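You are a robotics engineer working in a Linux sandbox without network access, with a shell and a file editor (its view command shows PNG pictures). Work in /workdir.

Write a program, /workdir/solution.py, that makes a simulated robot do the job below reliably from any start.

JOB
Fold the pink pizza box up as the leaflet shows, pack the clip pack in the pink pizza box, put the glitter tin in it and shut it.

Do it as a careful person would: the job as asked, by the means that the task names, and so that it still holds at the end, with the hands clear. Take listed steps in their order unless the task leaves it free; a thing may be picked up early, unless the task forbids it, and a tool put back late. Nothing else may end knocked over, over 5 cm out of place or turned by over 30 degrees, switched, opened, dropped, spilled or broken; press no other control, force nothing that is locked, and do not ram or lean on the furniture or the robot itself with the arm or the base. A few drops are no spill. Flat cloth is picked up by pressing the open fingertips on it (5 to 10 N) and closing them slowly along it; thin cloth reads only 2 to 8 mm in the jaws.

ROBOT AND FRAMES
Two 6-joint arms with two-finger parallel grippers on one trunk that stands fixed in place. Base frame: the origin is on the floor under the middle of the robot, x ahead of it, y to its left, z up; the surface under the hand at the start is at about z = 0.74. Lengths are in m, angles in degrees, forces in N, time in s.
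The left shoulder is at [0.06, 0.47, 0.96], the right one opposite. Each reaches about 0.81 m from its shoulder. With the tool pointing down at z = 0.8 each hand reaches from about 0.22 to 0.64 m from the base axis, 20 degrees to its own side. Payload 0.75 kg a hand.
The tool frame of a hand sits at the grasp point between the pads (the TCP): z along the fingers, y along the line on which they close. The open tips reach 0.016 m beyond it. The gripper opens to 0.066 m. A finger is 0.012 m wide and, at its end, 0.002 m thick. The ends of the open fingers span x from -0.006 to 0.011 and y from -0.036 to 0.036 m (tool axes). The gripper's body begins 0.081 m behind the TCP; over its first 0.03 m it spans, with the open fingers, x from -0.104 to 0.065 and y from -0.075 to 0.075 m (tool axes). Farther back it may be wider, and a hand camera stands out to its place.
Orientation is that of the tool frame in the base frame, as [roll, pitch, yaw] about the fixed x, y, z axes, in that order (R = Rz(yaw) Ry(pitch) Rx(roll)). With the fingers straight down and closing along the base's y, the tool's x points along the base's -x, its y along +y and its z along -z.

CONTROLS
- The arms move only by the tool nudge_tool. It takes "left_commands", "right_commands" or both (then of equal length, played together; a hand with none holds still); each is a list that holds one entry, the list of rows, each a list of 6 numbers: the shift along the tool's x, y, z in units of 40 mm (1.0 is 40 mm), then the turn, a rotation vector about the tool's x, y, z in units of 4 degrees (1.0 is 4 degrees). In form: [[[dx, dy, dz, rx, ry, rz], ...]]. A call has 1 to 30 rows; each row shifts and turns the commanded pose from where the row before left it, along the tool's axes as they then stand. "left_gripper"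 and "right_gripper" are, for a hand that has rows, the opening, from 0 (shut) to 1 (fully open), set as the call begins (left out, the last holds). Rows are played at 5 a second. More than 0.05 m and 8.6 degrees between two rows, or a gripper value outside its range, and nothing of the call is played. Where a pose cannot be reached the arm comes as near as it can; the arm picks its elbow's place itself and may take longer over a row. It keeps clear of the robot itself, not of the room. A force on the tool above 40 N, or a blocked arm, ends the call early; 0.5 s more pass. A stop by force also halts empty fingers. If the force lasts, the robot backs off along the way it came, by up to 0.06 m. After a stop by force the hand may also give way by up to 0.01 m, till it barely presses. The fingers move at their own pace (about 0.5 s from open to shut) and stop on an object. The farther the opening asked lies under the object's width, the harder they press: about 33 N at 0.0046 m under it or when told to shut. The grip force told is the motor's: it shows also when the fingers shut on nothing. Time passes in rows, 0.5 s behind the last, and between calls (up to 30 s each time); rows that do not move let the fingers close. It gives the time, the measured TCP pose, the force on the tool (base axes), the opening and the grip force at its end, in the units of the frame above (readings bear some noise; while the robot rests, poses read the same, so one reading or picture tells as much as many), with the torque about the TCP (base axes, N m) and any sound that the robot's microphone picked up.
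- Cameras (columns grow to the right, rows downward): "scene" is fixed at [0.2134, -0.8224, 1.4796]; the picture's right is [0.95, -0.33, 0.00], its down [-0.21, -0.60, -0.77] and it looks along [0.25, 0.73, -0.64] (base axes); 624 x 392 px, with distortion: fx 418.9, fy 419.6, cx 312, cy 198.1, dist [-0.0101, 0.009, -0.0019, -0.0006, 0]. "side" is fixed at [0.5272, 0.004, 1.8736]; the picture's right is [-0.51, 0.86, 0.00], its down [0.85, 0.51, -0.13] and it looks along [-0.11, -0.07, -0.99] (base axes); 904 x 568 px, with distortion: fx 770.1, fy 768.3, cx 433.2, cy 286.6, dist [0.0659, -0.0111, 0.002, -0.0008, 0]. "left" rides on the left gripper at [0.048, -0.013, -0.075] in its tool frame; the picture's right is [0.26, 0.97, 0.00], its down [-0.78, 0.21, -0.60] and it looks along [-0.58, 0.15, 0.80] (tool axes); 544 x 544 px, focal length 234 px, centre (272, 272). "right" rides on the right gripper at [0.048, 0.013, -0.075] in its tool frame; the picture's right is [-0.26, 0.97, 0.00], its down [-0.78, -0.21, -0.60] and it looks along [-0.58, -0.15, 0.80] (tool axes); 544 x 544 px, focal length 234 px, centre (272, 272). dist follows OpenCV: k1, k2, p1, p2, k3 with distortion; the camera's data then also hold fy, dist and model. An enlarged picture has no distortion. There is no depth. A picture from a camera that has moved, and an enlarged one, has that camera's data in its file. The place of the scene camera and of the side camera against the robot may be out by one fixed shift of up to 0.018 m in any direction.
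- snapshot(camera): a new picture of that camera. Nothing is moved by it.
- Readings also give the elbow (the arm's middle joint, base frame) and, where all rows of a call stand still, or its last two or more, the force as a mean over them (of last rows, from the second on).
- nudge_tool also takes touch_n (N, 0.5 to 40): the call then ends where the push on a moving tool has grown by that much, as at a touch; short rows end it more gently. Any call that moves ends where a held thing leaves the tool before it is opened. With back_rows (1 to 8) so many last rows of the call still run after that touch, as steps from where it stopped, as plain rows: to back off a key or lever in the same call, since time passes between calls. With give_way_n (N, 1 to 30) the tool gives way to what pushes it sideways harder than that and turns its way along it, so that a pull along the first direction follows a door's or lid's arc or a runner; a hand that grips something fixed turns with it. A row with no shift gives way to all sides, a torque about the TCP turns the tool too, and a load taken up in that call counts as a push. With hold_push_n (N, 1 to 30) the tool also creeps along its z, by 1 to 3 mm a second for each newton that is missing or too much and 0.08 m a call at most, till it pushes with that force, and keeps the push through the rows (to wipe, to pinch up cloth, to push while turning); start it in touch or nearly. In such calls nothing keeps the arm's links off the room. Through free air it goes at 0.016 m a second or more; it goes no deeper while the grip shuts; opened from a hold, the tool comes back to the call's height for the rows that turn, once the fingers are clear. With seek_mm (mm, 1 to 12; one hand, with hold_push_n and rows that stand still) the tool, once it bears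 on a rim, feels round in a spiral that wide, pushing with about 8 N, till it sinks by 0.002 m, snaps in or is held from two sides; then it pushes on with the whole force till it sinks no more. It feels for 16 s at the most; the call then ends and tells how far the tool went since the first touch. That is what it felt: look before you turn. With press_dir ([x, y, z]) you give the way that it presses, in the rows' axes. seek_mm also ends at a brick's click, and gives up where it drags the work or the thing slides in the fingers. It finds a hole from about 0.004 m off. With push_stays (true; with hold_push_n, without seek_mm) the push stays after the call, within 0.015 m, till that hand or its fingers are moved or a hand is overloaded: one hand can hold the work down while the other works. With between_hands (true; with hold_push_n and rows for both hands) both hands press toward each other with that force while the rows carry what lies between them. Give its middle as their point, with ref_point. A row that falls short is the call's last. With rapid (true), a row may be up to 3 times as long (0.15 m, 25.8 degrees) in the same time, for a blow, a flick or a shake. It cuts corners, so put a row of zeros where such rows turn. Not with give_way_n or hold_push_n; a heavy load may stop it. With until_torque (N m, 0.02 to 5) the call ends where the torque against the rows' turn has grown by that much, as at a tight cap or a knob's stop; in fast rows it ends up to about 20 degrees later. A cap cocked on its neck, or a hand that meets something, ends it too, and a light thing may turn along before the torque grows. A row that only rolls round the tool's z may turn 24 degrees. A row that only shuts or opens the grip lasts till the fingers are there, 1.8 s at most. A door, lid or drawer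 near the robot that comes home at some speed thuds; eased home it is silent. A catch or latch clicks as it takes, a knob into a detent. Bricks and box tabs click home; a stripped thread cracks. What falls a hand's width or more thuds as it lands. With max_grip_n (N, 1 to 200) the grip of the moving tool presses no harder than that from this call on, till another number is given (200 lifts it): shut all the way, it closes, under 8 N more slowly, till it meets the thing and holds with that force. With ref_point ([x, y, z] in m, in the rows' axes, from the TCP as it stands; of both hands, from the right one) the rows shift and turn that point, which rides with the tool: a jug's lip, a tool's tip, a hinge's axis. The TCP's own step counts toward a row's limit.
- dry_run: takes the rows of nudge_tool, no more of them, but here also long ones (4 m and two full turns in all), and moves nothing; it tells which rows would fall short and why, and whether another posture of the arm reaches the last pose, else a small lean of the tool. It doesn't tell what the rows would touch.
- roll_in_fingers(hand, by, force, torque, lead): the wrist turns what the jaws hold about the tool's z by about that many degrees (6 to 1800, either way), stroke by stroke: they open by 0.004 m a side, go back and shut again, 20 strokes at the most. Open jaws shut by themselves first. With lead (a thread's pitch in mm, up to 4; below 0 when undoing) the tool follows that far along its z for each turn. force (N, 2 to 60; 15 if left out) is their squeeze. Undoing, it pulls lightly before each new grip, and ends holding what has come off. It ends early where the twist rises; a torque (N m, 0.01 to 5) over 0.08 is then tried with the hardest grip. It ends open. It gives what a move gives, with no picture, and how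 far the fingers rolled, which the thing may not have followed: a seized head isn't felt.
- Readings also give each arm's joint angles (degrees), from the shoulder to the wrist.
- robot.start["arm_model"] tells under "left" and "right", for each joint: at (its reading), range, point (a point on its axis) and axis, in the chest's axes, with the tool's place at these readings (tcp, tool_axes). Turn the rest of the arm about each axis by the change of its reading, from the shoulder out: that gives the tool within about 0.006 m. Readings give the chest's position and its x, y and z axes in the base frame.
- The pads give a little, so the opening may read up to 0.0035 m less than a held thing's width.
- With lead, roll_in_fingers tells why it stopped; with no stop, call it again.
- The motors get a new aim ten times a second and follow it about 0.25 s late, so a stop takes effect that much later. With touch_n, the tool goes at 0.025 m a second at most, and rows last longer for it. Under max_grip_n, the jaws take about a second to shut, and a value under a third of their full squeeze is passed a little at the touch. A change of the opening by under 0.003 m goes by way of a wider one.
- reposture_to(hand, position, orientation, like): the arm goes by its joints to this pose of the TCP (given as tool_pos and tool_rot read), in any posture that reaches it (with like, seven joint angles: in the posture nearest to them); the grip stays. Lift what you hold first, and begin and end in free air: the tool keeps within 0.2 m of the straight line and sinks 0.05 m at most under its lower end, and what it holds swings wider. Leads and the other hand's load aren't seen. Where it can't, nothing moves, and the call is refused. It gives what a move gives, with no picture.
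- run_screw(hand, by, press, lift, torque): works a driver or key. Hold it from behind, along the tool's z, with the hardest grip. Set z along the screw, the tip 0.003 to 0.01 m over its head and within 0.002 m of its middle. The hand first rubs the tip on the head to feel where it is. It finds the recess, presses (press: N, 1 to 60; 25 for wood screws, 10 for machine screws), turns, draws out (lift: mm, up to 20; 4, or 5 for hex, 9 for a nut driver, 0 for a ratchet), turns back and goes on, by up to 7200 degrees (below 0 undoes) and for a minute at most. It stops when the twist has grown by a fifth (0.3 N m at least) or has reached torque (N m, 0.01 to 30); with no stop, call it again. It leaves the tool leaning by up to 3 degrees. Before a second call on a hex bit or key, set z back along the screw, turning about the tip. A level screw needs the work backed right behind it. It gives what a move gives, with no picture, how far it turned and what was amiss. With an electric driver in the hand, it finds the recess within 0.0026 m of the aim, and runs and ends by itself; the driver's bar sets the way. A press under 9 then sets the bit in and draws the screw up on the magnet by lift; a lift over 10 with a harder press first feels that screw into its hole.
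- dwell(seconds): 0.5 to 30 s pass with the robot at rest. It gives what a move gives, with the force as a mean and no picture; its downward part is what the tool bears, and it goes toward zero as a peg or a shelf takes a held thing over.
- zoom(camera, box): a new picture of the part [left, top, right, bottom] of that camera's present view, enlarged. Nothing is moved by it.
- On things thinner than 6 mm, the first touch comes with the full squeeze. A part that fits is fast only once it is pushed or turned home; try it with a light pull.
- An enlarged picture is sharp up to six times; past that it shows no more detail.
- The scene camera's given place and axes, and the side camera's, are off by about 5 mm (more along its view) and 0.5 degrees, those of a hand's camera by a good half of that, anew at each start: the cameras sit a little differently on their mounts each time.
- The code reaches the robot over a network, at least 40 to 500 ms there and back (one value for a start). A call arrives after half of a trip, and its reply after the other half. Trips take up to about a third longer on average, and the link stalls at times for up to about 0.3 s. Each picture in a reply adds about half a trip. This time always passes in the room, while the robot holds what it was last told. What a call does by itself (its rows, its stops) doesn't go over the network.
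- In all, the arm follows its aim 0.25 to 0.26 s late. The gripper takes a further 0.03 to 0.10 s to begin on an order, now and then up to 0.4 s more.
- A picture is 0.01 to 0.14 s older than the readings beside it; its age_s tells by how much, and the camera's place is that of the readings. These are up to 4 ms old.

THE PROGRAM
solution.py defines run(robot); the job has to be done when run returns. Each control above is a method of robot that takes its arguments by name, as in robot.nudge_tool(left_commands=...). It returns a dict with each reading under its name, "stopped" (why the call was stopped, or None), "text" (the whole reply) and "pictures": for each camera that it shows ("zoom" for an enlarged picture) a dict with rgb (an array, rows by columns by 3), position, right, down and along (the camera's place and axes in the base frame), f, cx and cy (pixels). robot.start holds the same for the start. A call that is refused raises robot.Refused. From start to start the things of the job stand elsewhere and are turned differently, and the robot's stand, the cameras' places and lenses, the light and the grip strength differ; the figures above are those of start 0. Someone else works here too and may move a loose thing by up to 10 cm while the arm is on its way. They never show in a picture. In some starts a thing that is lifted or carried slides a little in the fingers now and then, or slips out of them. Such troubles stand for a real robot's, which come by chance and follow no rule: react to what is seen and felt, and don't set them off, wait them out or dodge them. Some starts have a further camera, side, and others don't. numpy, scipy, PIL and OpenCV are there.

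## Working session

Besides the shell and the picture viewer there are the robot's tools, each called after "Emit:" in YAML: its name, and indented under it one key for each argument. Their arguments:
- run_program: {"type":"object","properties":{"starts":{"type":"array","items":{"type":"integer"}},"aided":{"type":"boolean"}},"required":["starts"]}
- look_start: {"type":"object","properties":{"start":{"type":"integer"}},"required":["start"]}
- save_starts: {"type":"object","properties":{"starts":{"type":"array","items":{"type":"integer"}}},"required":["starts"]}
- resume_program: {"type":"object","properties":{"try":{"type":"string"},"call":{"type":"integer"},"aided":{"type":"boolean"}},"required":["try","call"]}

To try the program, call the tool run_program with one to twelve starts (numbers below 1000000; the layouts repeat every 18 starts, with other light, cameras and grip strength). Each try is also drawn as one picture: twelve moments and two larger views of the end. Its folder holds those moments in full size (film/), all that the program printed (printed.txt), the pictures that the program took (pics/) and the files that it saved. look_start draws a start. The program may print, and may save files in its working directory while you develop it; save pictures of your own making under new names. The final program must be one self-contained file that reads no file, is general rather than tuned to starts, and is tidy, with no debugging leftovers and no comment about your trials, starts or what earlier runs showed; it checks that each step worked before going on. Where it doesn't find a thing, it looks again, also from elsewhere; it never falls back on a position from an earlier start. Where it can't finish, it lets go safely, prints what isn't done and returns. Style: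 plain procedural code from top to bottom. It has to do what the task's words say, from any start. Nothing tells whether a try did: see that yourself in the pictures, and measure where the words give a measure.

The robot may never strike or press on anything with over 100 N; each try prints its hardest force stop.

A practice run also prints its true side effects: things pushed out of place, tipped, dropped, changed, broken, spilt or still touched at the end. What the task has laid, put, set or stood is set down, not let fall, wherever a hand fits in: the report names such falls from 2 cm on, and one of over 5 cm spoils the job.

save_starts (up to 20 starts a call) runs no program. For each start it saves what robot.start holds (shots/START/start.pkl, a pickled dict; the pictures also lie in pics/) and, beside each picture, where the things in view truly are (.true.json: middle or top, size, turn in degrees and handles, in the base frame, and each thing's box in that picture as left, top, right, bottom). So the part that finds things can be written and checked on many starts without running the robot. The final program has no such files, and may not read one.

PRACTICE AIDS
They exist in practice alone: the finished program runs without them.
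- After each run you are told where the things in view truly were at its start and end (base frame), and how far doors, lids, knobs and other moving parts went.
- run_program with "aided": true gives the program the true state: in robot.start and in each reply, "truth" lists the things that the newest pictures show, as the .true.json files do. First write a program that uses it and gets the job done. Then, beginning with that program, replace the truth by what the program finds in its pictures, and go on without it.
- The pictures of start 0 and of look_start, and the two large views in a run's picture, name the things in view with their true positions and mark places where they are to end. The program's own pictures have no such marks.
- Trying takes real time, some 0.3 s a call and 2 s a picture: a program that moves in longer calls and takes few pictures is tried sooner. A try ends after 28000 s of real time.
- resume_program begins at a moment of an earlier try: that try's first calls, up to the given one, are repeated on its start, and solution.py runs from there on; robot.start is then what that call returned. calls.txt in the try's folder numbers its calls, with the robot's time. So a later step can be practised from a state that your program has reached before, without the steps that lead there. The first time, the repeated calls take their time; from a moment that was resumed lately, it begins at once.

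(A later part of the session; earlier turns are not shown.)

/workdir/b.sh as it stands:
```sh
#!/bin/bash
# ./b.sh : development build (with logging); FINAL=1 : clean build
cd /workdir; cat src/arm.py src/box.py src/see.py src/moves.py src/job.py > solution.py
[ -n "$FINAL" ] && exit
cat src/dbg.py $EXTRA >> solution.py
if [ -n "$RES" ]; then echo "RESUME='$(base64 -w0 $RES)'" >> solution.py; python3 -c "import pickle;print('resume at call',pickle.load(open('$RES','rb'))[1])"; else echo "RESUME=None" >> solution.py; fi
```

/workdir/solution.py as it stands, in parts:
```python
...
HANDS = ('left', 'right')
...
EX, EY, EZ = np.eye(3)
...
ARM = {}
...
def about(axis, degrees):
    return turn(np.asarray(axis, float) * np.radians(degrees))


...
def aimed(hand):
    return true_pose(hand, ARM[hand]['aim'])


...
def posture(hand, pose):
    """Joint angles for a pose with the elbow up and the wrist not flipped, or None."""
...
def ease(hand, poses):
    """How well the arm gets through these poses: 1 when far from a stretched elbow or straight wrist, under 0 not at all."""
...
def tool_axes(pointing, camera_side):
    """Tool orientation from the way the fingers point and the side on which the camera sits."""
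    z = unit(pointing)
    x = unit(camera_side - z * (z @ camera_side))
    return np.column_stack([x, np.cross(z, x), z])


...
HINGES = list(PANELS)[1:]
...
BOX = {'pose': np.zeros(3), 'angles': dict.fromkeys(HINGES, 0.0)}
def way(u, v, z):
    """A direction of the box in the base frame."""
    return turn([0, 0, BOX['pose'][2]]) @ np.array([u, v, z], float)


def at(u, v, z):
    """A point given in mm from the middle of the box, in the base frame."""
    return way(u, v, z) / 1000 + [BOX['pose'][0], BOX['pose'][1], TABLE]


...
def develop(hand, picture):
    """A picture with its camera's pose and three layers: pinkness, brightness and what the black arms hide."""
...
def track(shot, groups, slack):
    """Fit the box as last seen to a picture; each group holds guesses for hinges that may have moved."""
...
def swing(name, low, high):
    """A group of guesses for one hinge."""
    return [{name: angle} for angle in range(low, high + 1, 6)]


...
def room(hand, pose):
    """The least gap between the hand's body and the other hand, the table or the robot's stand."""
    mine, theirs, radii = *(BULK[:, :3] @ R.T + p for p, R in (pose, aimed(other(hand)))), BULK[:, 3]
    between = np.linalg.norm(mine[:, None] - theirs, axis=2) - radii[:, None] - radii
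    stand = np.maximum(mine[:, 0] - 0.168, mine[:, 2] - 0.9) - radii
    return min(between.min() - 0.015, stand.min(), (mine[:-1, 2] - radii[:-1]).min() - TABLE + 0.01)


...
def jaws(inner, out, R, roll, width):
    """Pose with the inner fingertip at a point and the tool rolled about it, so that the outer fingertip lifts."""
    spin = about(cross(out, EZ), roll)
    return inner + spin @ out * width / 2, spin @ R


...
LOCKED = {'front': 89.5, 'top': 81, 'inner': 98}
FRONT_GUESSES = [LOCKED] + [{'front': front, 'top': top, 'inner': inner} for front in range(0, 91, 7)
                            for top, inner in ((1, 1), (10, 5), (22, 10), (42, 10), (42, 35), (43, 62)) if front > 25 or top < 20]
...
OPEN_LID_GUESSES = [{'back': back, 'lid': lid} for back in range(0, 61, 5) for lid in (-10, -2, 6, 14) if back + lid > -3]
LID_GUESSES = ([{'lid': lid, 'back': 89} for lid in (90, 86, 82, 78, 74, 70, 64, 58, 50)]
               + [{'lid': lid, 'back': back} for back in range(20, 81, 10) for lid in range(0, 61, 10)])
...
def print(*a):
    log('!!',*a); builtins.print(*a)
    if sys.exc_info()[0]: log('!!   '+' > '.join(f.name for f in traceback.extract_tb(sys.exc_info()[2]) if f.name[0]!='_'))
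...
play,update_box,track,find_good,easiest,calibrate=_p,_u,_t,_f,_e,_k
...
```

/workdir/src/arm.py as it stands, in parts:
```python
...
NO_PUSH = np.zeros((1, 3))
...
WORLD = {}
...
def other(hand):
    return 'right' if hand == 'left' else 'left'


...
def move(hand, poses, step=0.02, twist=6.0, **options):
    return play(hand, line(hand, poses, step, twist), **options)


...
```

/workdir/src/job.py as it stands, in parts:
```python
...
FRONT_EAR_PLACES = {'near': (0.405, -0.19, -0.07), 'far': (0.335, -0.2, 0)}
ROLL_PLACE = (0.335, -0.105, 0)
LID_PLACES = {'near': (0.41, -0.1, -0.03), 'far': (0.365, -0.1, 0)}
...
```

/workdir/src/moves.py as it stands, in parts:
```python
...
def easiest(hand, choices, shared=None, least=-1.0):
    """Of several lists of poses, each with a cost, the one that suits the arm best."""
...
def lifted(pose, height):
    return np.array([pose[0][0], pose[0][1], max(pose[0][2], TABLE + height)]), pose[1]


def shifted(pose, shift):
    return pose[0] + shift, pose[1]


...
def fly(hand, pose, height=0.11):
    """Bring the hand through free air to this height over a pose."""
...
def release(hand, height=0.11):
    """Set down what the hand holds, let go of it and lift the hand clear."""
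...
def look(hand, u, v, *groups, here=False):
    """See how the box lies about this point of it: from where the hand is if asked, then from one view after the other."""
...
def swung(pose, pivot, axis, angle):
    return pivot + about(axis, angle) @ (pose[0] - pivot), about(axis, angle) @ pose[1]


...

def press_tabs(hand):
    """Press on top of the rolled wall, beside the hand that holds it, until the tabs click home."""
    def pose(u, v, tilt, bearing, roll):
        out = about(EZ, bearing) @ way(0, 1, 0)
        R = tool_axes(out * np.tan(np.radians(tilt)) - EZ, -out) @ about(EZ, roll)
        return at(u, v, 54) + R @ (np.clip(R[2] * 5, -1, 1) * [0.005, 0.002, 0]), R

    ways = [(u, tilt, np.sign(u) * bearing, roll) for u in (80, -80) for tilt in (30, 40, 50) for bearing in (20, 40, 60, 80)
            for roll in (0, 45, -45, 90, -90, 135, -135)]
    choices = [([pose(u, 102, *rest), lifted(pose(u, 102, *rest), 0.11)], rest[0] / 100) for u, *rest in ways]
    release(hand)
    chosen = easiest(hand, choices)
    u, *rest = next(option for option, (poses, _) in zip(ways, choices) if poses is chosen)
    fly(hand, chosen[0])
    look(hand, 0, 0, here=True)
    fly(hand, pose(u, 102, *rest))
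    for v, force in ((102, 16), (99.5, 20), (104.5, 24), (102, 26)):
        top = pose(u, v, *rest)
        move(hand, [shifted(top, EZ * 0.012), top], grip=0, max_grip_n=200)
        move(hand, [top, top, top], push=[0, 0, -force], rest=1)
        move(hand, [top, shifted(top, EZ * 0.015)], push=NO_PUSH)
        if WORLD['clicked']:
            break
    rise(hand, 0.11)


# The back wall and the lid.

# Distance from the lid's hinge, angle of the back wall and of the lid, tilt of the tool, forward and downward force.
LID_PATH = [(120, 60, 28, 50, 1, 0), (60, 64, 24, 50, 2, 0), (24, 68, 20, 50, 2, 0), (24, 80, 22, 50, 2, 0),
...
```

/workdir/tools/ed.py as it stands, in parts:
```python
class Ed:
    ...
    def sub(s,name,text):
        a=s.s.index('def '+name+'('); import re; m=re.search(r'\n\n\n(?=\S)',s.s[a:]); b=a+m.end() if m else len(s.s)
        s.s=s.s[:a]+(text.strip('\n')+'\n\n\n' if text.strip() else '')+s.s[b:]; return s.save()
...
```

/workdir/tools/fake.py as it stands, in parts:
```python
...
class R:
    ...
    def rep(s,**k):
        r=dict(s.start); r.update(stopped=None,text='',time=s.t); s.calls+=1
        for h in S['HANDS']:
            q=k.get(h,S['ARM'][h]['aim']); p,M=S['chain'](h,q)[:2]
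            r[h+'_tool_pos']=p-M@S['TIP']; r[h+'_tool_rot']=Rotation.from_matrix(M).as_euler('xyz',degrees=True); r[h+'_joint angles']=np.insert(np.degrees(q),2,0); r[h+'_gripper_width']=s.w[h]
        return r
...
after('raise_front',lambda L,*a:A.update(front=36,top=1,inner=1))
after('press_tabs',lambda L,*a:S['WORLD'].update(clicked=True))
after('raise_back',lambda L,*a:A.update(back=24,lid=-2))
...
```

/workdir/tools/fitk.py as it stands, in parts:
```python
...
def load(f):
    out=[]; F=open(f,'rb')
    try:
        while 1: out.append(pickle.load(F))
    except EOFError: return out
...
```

```bash
cd /workdir && cat > /tmp/pt.py <<'E'
import pickle,os,sys
os.chdir('/tmp/fake'); exec(open('/workdir/solution.py').read()); print=builtins.print
name,n,a,b,w=pickle.load(open('cp_front_wall.pkl','rb')); ARM.update(a); BOX.update(b); BOX['angles'].update(LOCKED)
for X,Y in ((.335,-.105),(.36,-.105)):
  BOX['pose']=np.array([X,Y,0])
  for side in (1,-1):
   for lu,lt in ((0,0),(-30,0)):
    R=tool_axes(way(lt,0,-1),way(side,0,0)); q=posture('left',jaws(at(lu,108,12),way(0,-1,0),R,-5,.009))
    if q is None: print('none',X,side); continue
    ARM['left']['aim']=q; out=[]
    def pose(u, v, tilt, bearing, roll):
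        out = about(EZ, bearing) @ way(0, 1, 0)
        R = tool_axes(out * np.tan(np.radians(tilt)) - EZ, -out) @ about(EZ, roll)
        return at(u, v, 54) + R @ (np.clip(R[2] * 5, -1, 1) * [0.005, 0.002, 0]), R
    for u in (90,-90):
      for tilt in (30,40,50,60):
        for be in (0,20,40,60,80):
          for roll in (0,45,-45,90,-90,135,-135):
            p=pose(u,102,tilt,np.sign(u)*be,roll); r=room('right',p)*1000
            if r>-12: out.append((min(r/15,ease('right',[p])),round(r),u,tilt,be,roll))
    print(X,side,lu,'left ease %.1f'%ease('left',[aimed('left')]),[(round(float(o[0]),2),)+o[1:] for o in sorted(out)[::-1][:5]])
E
python3 /tmp/pt.py; python3 - <<'E'
import pickle,numpy as np
for s in (0,1,2,17):
    f=open(f'/workdir/runs/034_start{s}/servo.pkl','rb'); n=pickle.load(open(f'/workdir/runs/034_start{s}/cp_front_up.pkl','rb'))[1]
    while 1:
        d=pickle.load(f)
        if d['n']>n+16 and d['h']=='left': print(s,d['r']['tool_rot'],d['r']['joint angles']); break
E
```

```text
0.335 1 0 left ease 1.0 [(-0.17, -2, 90, 50, 40, 90), (-0.17, -2, 90, 50, 40, -90), (-0.23, -3, 90, 50, 40, 45), (-0.23, -3, 90, 50, 40, -135), (-0.27, -4, 90, 60, 20, 90)]
0.335 1 -30 left ease 1.0 [(1.0, 22, 90, 60, 20, 90), (1.0, 22, 90, 60, 20, 45), (1.0, 22, 90, 60, 20, -90), (1.0, 22, 90, 60, 20, -135), (1.0, 20, 90, 60, 20, 0)]
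0.335 -1 0 left ease 1.0 []
0.335 -1 -30 left ease 1.0 [(-0.69, -10, 90, 60, 20, 45), (-0.69, -10, 90, 60, 20, -135), (-0.73, -11, 90, 60, 20, 0), (-0.76, -11, 90, 60, 20, 135), (-0.76, -11, 90, 60, 20, -45)]
0.36 1 0 left ease 1.0 [(-0.27, -4, 90, 60, 20, 90), (-0.27, -4, 90, 60, 20, -90), (-0.31, -5, 90, 60, 20, 45), (-0.31, -5, 90, 60, 20, -135), (-0.41, -6, 90, 60, 20, 0)]
0.36 1 -30 left ease 1.0 [(1.0, 22, 90, 60, 20, 90), (1.0, 22, 90, 60, 20, 45), (1.0, 22, 90, 60, 20, -135), (1.0, 20, 90, 60, 20, 0), (1.0, 19, 90, 60, 20, 135)]
0.36 -1 0 left ease 1.0 [(-0.57, -9, -90, 40, 40, 90), (-0.64, -10, -90, 50, 20, 90), (-0.64, -10, -90, 60, 20, 90), (-0.67, -10, -90, 50, 20, -45), (-0.72, -11, -90, 60, 20, 0)]
0.36 -1 -30 left ease 1.0 [(-0.69, -10, 90, 60, 20, 45), (-0.69, -10, 90, 60, 20, -135), (-0.73, -11, 90, 60, 20, 0), (-0.76, -11, 90, 60, 20, 135), (-0.76, -11, 90, 60, 20, -45)]
0 [-169.5, 3.0, 175.6] [58.3, 45.2, 0.0, 76.2, 5.1, 48.5, 50.5]
1 [179.0, 6.2, -177.4] [63.1, 47.6, 0.0, 64.4, -6.6, 66.5, 68.3]
2 [171.6, 10.1, 177.7] [64.8, 56.0, 0.0, 55.4, -13.4, 72.0, 67.8]
17 [-167.5, 2.8, 177.7] [58.5, 45.1, 0.0, 75.9, 6.4, 47.3, 51.9]
```

```bash
cd /workdir && sed -i 's/for X,Y in .*/for X,Y in ((.335,-.105),(.35,-.1),(.36,-.1)):/; s/for side in (1,-1):/for side in (-1,):/; s/for lu,lt in .*/for lu,lt in ((20,0),(30,0),(40,0),(30,.15)):/; s/for u in (90,-90):/for u in (-90,):/; s/for tilt in (30,40,50,60)/for tilt in (30,40,50,55,60)/; s/for be in (0,20,40,60,80)/for be in (-15,0,10,20,30,40,60)/' /tmp/pt.py && python3 /tmp/pt.py
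```

```text
0.335 -1 20 left ease 1.0 [(-0.14, -2, -90, 60, 10, 45), (-0.4, -6, -90, 50, 0, -45), (-0.47, -7, -90, 30, 20, 90), (-0.68, -10, -90, 40, 10, 135), (-0.68, -10, -90, 40, 10, -45)]
0.335 -1 30 left ease 0.8 [(-0.06, -1, -90, 60, 10, 45), (-0.22, -3, -90, 40, 0, 135), (-0.27, -4, -90, 50, 0, -45), (-0.27, -4, -90, 40, 0, -45), (-0.34, -5, -90, 30, 0, 135)]
0.335 -1 40 left ease 0.5 [(0.23, 3, -90, 40, 0, 135), (0.18, 3, -90, 30, 0, 135), (0.05, 1, -90, 30, 0, -45), (0.03, 1, -90, 30, -15, -45), (-0.06, -1, -90, 60, 10, 45)]
0.335 -1 30 left ease 1.0 [(-0.58, -9, -90, 30, 20, 90), (-0.77, -12, -90, 30, 30, 90), (-0.8, -12, -90, 40, 20, 90), (-9.0, -6, -90, 60, 0, 135), (-9.0, -6, -90, 60, 0, -45)]
0.35 -1 20 left ease 0.9 [(0.13, 2, -90, 30, 30, 90), (-0.14, -2, -90, 60, 10, 45), (-0.17, -2, -90, 30, 40, 90), (-0.24, -4, -90, 30, 20, 90), (-0.25, -4, -90, 40, 30, 90)]
0.35 -1 30 left ease 0.6 [(0.26, 4, -90, 60, 10, 45), (0.23, 3, -90, 30, 30, 90), (0.21, 3, -90, 40, 10, 135), (0.21, 3, -90, 40, 10, -45), (0.08, 1, -90, 30, 20, 90)]
0.35 -1 40 left ease 0.3 [(0.67, 10, -90, 60, 10, 45), (0.45, 7, -90, 30, 20, 90), (0.36, 5, -90, 50, 0, -45), (0.32, 5, -90, 30, 10, 135), (0.32, 5, -90, 30, 10, -45)]
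0.35 -1 30 left ease 1.0 [(-0.17, -2, -90, 30, 40, 90), (-0.23, -3, -90, 30, 30, 90), (-0.25, -4, -90, 40, 30, 90), (-0.38, -6, -90, 60, 10, -45), (-0.47, -7, -90, 50, 10, 0)]
0.36 -1 20 left ease 0.6 [(0.31, 5, -90, 30, 40, 90), (0.13, 2, -90, 30, 30, 90), (0.08, 6, -90, 40, 30, 90), (0.02, 0, -90, 55, 10, 0), (-0.02, 1, -90, 40, 20, 135)]
0.36 -1 30 left ease 0.3 [(0.78, 12, -90, 30, 30, 90), (0.5, 8, -90, 30, 40, 90), (0.3, 5, -90, 40, 10, 0), (0.26, 4, -90, 60, 10, 45), (0.21, 3, -90, 40, 10, 135)]
0.36 -1 40 left ease 0.0 [(0.85, 13, -90, 30, 30, 90), (0.7, 10, -90, 60, 10, 45), (0.57, 9, -90, 40, 10, 135), (0.54, 9, -90, 40, 10, -45), (0.5, 8, -90, 30, 40, 90)]
0.36 -1 30 left ease 1.0 [(0.08, 1, -90, 40, 30, 90), (-0.05, -1, -90, 30, 40, 90), (-0.14, -2, -90, 50, 20, 90), (-0.23, -3, -90, 30, 30, 90), (-0.23, -3, -90, 50, 20, -45)]
```

```bash
cd /workdir && sed -i 's/for X,Y in .*/for X,Y in ((.335,-.105),(.345,-.11)):/; s/for lu,lt in .*/for lu,lt in ((0,.3),(0,.4),(0,.5),(0,.6)):/; s/for u in (-90,):/for u in (85,):/; s/left ease %.1f.%ease(.left.,\[aimed(.left.)\])/left ease %.1f room %.0f'"'"'%(ease("left",[aimed("left")]),1000*room("left",aimed("left")))/' /tmp/pt.py && python3 /tmp/pt.py
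```

```text
0.335 -1 0 left ease 1.0 room 57 [(0.44, 12, 85, 60, 30, -45), (0.29, 7, 85, 55, 40, -45), (0.22, 7, 85, 60, 20, -45), (0.16, 2, 85, 60, 30, 135), (0.16, 2, 85, 55, 30, -45)]
0.335 -1 0 left ease 1.0 room 39 [(0.71, 11, 85, 60, 30, 135), (0.57, 9, 85, 60, 30, 0), (0.44, 11, 85, 60, 30, -45), (0.31, 5, 85, 60, 20, 135), (0.29, 9, 85, 55, 40, -45)]
0.335 -1 0 left ease 1.0 room 22 [(1.0, 20, 85, 60, 30, 135), (1.0, 18, 85, 60, 30, 0), (0.97, 15, 85, 60, 30, -90), (0.91, 15, 85, 60, 30, 90), (0.81, 12, 85, 60, 20, 135)]
0.335 -1 0 left ease 1.0 room 8 [(1.0, 29, 85, 60, 30, 135), (1.0, 28, 85, 60, 30, 0), (1.0, 21, 85, 60, 20, 0), (1.0, 20, 85, 60, 20, 135), (1.0, 20, 85, 60, 20, 90)]
0.345 -1 0 left ease 1.0 room 67 [(0.5, 12, 85, 60, 30, -45), (0.28, 7, 85, 60, 20, -45), (0.16, 2, 85, 60, 30, 135), (0.16, 2, 85, 55, 30, -45), (0.07, 1, 85, 60, 30, 0)]
0.345 -1 0 left ease 1.0 room 49 [(0.71, 11, 85, 60, 30, 135), (0.57, 9, 85, 60, 30, 0), (0.5, 11, 85, 60, 30, -45), (0.31, 5, 85, 60, 20, 135), (0.28, 5, 85, 60, 20, -45)]
0.345 -1 0 left ease 1.0 room 32 [(0.9, 15, 85, 60, 30, -90), (0.89, 18, 85, 60, 30, 0), (0.83, 20, 85, 60, 30, 135), (0.81, 12, 85, 60, 20, 135), (0.81, 12, 85, 60, 20, 0)]
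0.345 -1 0 left ease 1.0 room 18 [(1.0, 21, 85, 60, 20, 0), (1.0, 20, 85, 60, 20, 135), (1.0, 20, 85, 60, 20, 90), (1.0, 20, 85, 60, 20, -90), (1.0, 20, 85, 55, 30, 135)]
```

```bash
cd /workdir && PYTHONPATH=tools python3 - <<'E'
from ed import Ed
e=Ed('src/moves.py')
e.sub('press_tabs','''
def press_tabs(hand):
    """While the other hand holds the rolled wall flat and leans aside, press on its top until the tabs click home."""
    def on_top(v, R):
        return at(85, v, 54) + R @ (np.clip(R[2] * 5, -1, 1) * [0.005, 0.002, 0]), R

    helper, choices = other(hand), []
    release(hand)
    held = aimed(helper)
    move(helper, easiest(helper, [([swung(held, held[0], way(0, 1, 0), -lean)], -lean / 60) for lean in (29, 15, 0)]), twist=4)
    for tilt in (45, 50, 55):
        for bearing in (20, 30, 40, 55):
            for roll in (0, 30, -30):
                out = about(EZ, bearing) @ way(0, 1, 0)
                pose = on_top(102, tool_axes(out * np.tan(np.radians(tilt)) - EZ, -out) @ about(EZ, roll))
                choices.append(([pose, shifted(pose, way(0, -0.02, 0.03))], tilt / 100 + abs(roll) / 200))
    R = easiest(hand, choices)[0][1]
    fly(hand, on_top(50, R))
    look(hand, 0, 0, here=True)
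    fly(hand, on_top(70, R), 0.09)
    for v, force in ((101.5, 20), (99.5, 22), (103.5, 26), (101.5, 26)):
        top = on_top(v, R)
        move(hand, [shifted(top, EZ * 0.012), top], grip=0, max_grip_n=200)
        move(hand, [top, top, top], push=[0, 0, -force], rest=1)
        move(hand, [top, shifted(top, EZ * 0.015)], push=NO_PUSH)
        if WORLD['clicked']:
            break
    move(hand, [lifted(on_top(30, R), 0.11)])
''')
Ed('src/job.py').rep("ROLL_PLACE = (0.335, -0.105, 0)","ROLL_PLACE = (0.34, -0.105, 0)")
E
./b.sh; time WARN=1 python3 tools/fake.py 107 2>&1 | tail -30 | cut -c1-2500
```

```text
The box is folded, packed and shut.
fake ok t=591 calls=422
bear:876>first_stroke>crease>side_walls right leaflet -2; bear:878>first_stroke>crease>side_walls right leaflet -9; first_stroke:895>crease>side_walls right leaflet -6; bear:876>stroke>crease>side_walls right leaflet -2; bear:878>stroke>crease>side_walls right leaflet -9; stroke:912>crease>side_walls right table 24; ease_off:925>stroke>crease>side_walls right table 25; roll_front:1058>inner_wall left card 11; roll_front:1058>inner_wall hands 29; fly:725>press_tabs>inner_wall hands 18; press_tabs:1101>inner_wall hands 12; press_tabs:1102>inner_wall hands 14; press_tabs:1103>inner_wall hands 12; press_tabs:1106>inner_wall hands 25; stroke:912>crease>wings_and_flap right table 23; ease_off:925>stroke>crease>wings_and_flap right table 23; stow:1240>glitter_tin left card 11; release:740>stow>glitter_tin left card 11; shut_lid:1177>lid right card 1; shut_lid:1179>lid right card 1; shut_lid:1183>lid hands 28; shut_lid:1184>lid hands 30 TIGHT right press_tabs 28 room 7 ease 1.00

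real	1m12.936s
user	1m12.740s
sys	0m0.205s
```

```bash
cd /workdir && cat > /tmp/t1.py <<'E'
import pickle,glob,os,sys,time
os.chdir('/tmp'); exec(open('/workdir/solution.py').read().split('# ---- development')[0])
SH={'right side':'near','left side':'far','right front ear':'near front ear','left front ear':'far front ear','right back ear':'near back ear','left back ear':'far back ear','front wall':'front','wall top':'top','inner wall':'inner','back wall':'back','lid':'lid','right lid wing':'near wing','left lid wing':'far wing','lid flap':'flap'}
ab=lambda k: k if ' ' not in k else ''.join(w[0] for w in k.split())
for d in sys.argv[1:]:
  for f in sorted(glob.glob('/workdir/runs/034_start%s/snap*.pkl'%d)):
    kw,pics,truth,A,B=pickle.load(open(f,'rb')); h=kw['camera']
    if h not in HANDS or int(f[-7:-4])<150 or A[h]['width']<.06 and int(f[-7:-4])<430: continue
    ARM.update(A); ta={SH[t['name'][15:]]:t['now'] for t in truth if 'now' in t}; BOX['pose']=B['pose']; BOX['angles']={**dict.fromkeys(HINGES,0.),**B['angles']}
    ch=[k for k in ta if abs(ta[k]-BOX['angles'][k])>6]; g=[]
    if 'lid' in ch and ta['lid']>40: g=[LID_GUESSES]
    elif {'back','lid'}&set(ch): g=[OPEN_LID_GUESSES]
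    elif {'front','top','inner'}&set(ch): g=[FRONT_GUESSES]
    else: g=[swing(k,-60 if 'ear' in k else 0,108) for k in ch]
    if not g and int(f[-7:-4])<430: continue
    t=time.time(); s=track(develop(h,pics[h]),g,.005); sd=dict(zip(HINGES,np.sqrt(np.diag(s['covariance']))[9:])); b=[x for x in truth if x['name']=='pink pizza box']
    print(d,f[-7:-4],h[0],'%d/%d'%(s['matched'].sum(),s['expected'].sum()),b and ((s['pose'][:2]-b[0]['centre'][:2])*1000).round(),' '.join('%s=%.0f(%.0f)~%.1f'%(ab(n),s['angles'][n],ta.get(n,-99),sd[n]) for q in g for n in q[0]),'%.1fs'%(time.time()-t))
E
python3 /tmp/t1.py 17 5 & python3 /tmp/t1.py 1 0 > /tmp/o2; wait; cat /tmp/o2
```

```text
17 158 l 254/270 [ 1. -0.] nfe=90(89)~1.1 0.7s
17 164 l 201/207 [ 1. -1.] far=90(90)~0.8 0.6s
17 172 l 204/222 [ 1. -1.] ffe=86(85)~1.2 0.7s
17 187 r 70/81 [2. 1.] front=36(36)~4.4 top=2(1)~7.3 inner=2(1)~7.5 2.7s
17 225 l 175/179 [ 1. -3.] front=89(90)~1.7 top=81(83)~8.0 inner=98(96)~8.0 1.1s
17 276 r 124/137 [-1.  1.] fw=15(17)~2.5 0.6s
17 284 r 105/122 [-2. -0.] fw=31(29)~1.7 1.7s
17 296 r 108/127 [-1.  1.] fw=68(68)~0.7 1.7s
17 308 r 101/110 [-1.  1.] fw=94(94)~0.6 0.5s
17 319 r 68/72 [0. 2.] flap=18(18)~2.1 0.6s
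17 328 r 57/59 [2. 2.] flap=36(35)~1.7 0.5s
17 340 r 51/55 [0. 1.] flap=80(80)~1.1 1.6s
17 383 r 209/221 [-0.  0.] nw=16(16)~1.3 0.7s
17 393 r 174/186 [0. 1.] nw=33(33)~0.9 0.7s
17 405 r 151/170 [-1.  0.] nw=80(80)~0.6 0.6s
17 418 r 223/232 [-0.  0.] nw=96(97)~0.3 0.7s
17 435 r 162/240 [-1.  2.]  1.6s
17 436 l 18/32 [ 0. -1.]  1.3s
17 443 l 198/201 [ 1. -1.]  0.6s
17 460 l 204/208 [ 0. -1.]  0.5s
17 462 r 214/222 [-1.  2.]  0.6s
17 484 l 117/117 [ 0. -1.] lid=90(91)~5.7 back=89(88)~5.7 0.9s
17 485 r 101/120 [1. 0.]  1.5s
17 487 l 117/117 [ 0. -1.]  0.5s
17 488 r 101/124 [0. 0.]  1.6s
5 160 l 236/240 [-1.  0.] nfe=91(90)~1.1 0.8s
5 166 l 189/219 [-0.  0.] far=91(90)~0.7 1.9s
5 174 l 209/227 [-0.  0.] ffe=84(84)~1.2 0.7s
5 189 r 64/72 [ 2. -1.] front=35(37)~4.4 top=2(1)~7.3 inner=2(1)~7.4 2.6s
5 225 l 151/165 [ 0. -2.] front=89(90)~1.7 top=81(79)~8.0 inner=98(100)~8.0 0.9s
5 276 r 180/195 [-2. -0.] fw=8(9)~2.5 0.6s
5 284 r 146/168 [-2. -1.] fw=31(30)~1.8 1.6s
5 295 r 125/133 [-2.  0.] fw=77(77)~0.6 0.6s
5 327 r 149/167 [-1.  0.] fw=99(99)~1.0 0.5s
5 338 r 54/55 [-1.  0.] flap=19(18)~2.6 0.4s
5 346 r 55/55 [-0. -0.] flap=37(36)~2.2 0.5s
5 358 r 48/49 [-1. -1.] flap=84(82)~1.1 0.5s
5 370 r 41/87 [-1.  0.] flap=103(97)~1.4 1.3s
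5 385 r 236/251 [-1.  0.] nw=17(17)~1.2 0.5s
5 394 r 242/255 [-0.  0.] nw=37(37)~0.8 0.6s
5 406 r 275/292 [-0.  1.] nw=82(82)~0.3 0.5s
5 417 r 281/295 [-0.  0.] nw=95(95)~0.3 0.6s
5 434 r 135/188 [-0. -2.]  1.2s
5 435 l 19/29 [-1. -0.]  1.2s
5 442 l 176/178 [ 0. -1.]  0.6s
5 459 l 182/182 [-0. -1.]  0.4s
5 461 r 205/268 [-0. -1.]  1.3s
5 483 l 140/145 [-1. -2.] lid=90(71)~5.6 back=89(85)~5.7 0.8s
5 484 r 64/83 [-0. -1.]  1.4s
5 486 l 127/128 [-1. -1.]  0.4s
5 487 r 61/80 [-0. -1.]  1.3s
1 154 r 118/126 [0. 1.] near=82(83)~0.5 nbe=-61(-10)~7.6 nfe=-9(-10)~0.7 1.0s
1 164 l 179/192 [ 0. -0.] near=89(89)~0.5 0.6s
1 175 l 196/205 [1. 0.] nfe=91(89)~1.1 0.6s
1 181 l 163/174 [1. 0.] far=90(90)~0.8 0.6s
1 189 l 202/214 [ 1. -1.] ffe=84(83)~1.2 0.7s
1 204 r 48/63 [5. 1.] front=26(37)~3.2 top=21(1)~7.7 inner=9(1)~7.8 2.4s
1 233 l 159/185 [ 1. -1.] front=51(51)~0.8 top=43(43)~5.3 inner=62(62)~5.6 3.3s
0 154 r 72/91 [-0.  0.] far=85(85)~1.1 1.7s
0 184 l 227/234 [ 1. -0.] nfe=91(91)~1.1 0.7s
0 198 l 183/232 [ 2. -1.] ffe=86(85)~1.3 1.9s
0 213 r 64/70 [1. 1.] front=27(37)~3.2 top=22(1)~7.6 inner=10(1)~7.7 0.9s
0 247 l 134/150 [ 1. -2.] front=77(90)~6.2 top=45(80)~6.0 inner=63(99)~6.5 1.0s
0 308 r 131/179 [-1.  1.] fw=8(7)~2.6 1.6s
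0 316 r 112/146 [-2.  0.] fw=26(23)~2.1 1.6s
0 328 r 117/145 [-1.  1.] fw=76(75)~1.0 1.7s
0 340 r 111/138 [-1.  2.] fw=96(97)~0.8 1.6s
0 351 r 58/59 [-0.  3.] flap=21(20)~2.2 0.5s
0 360 r 56/57 [-0.  2.] flap=37(36)~1.6 0.5s
0 372 r 43/45 [-2.  2.] flap=85(84)~1.1 0.5s
0 387 r 193/224 [ 1. -0.] nw=17(18)~1.3 2.2s
0 396 r 181/212 [-0.  0.] nw=39(39)~0.9 2.0s
0 408 r 207/239 [-0.  1.] nw=84(84)~0.4 2.0s
0 433 l 176/191 [ 1. -1.]  0.6s
0 450 l 171/177 [ 1. -1.]  0.5s
0 452 r 193/252 [-1.  4.]  1.5s
0 474 l 123/123 [ 0. -1.] lid=90(91)~5.2 back=90(91)~5.3 0.8s
0 475 r 80/106 [-0.  1.]  1.3s
0 477 l 111/112 [ 1. -1.]  0.5s
0 478 r 80/99 [-0.  1.]  1.2s
```

```bash
cd /workdir && ls && wc -l src/*.py
```

```text
b.sh
dev
e.sh
lg.sh
mk.sh
pics
runs
s.sh
shots
solution.py
src
start0
tools
view
  291 src/arm.py
   73 src/box.py
   78 src/dbg.py
  195 src/job.py
  597 src/moves.py
  291 src/see.py
 1525 total
```

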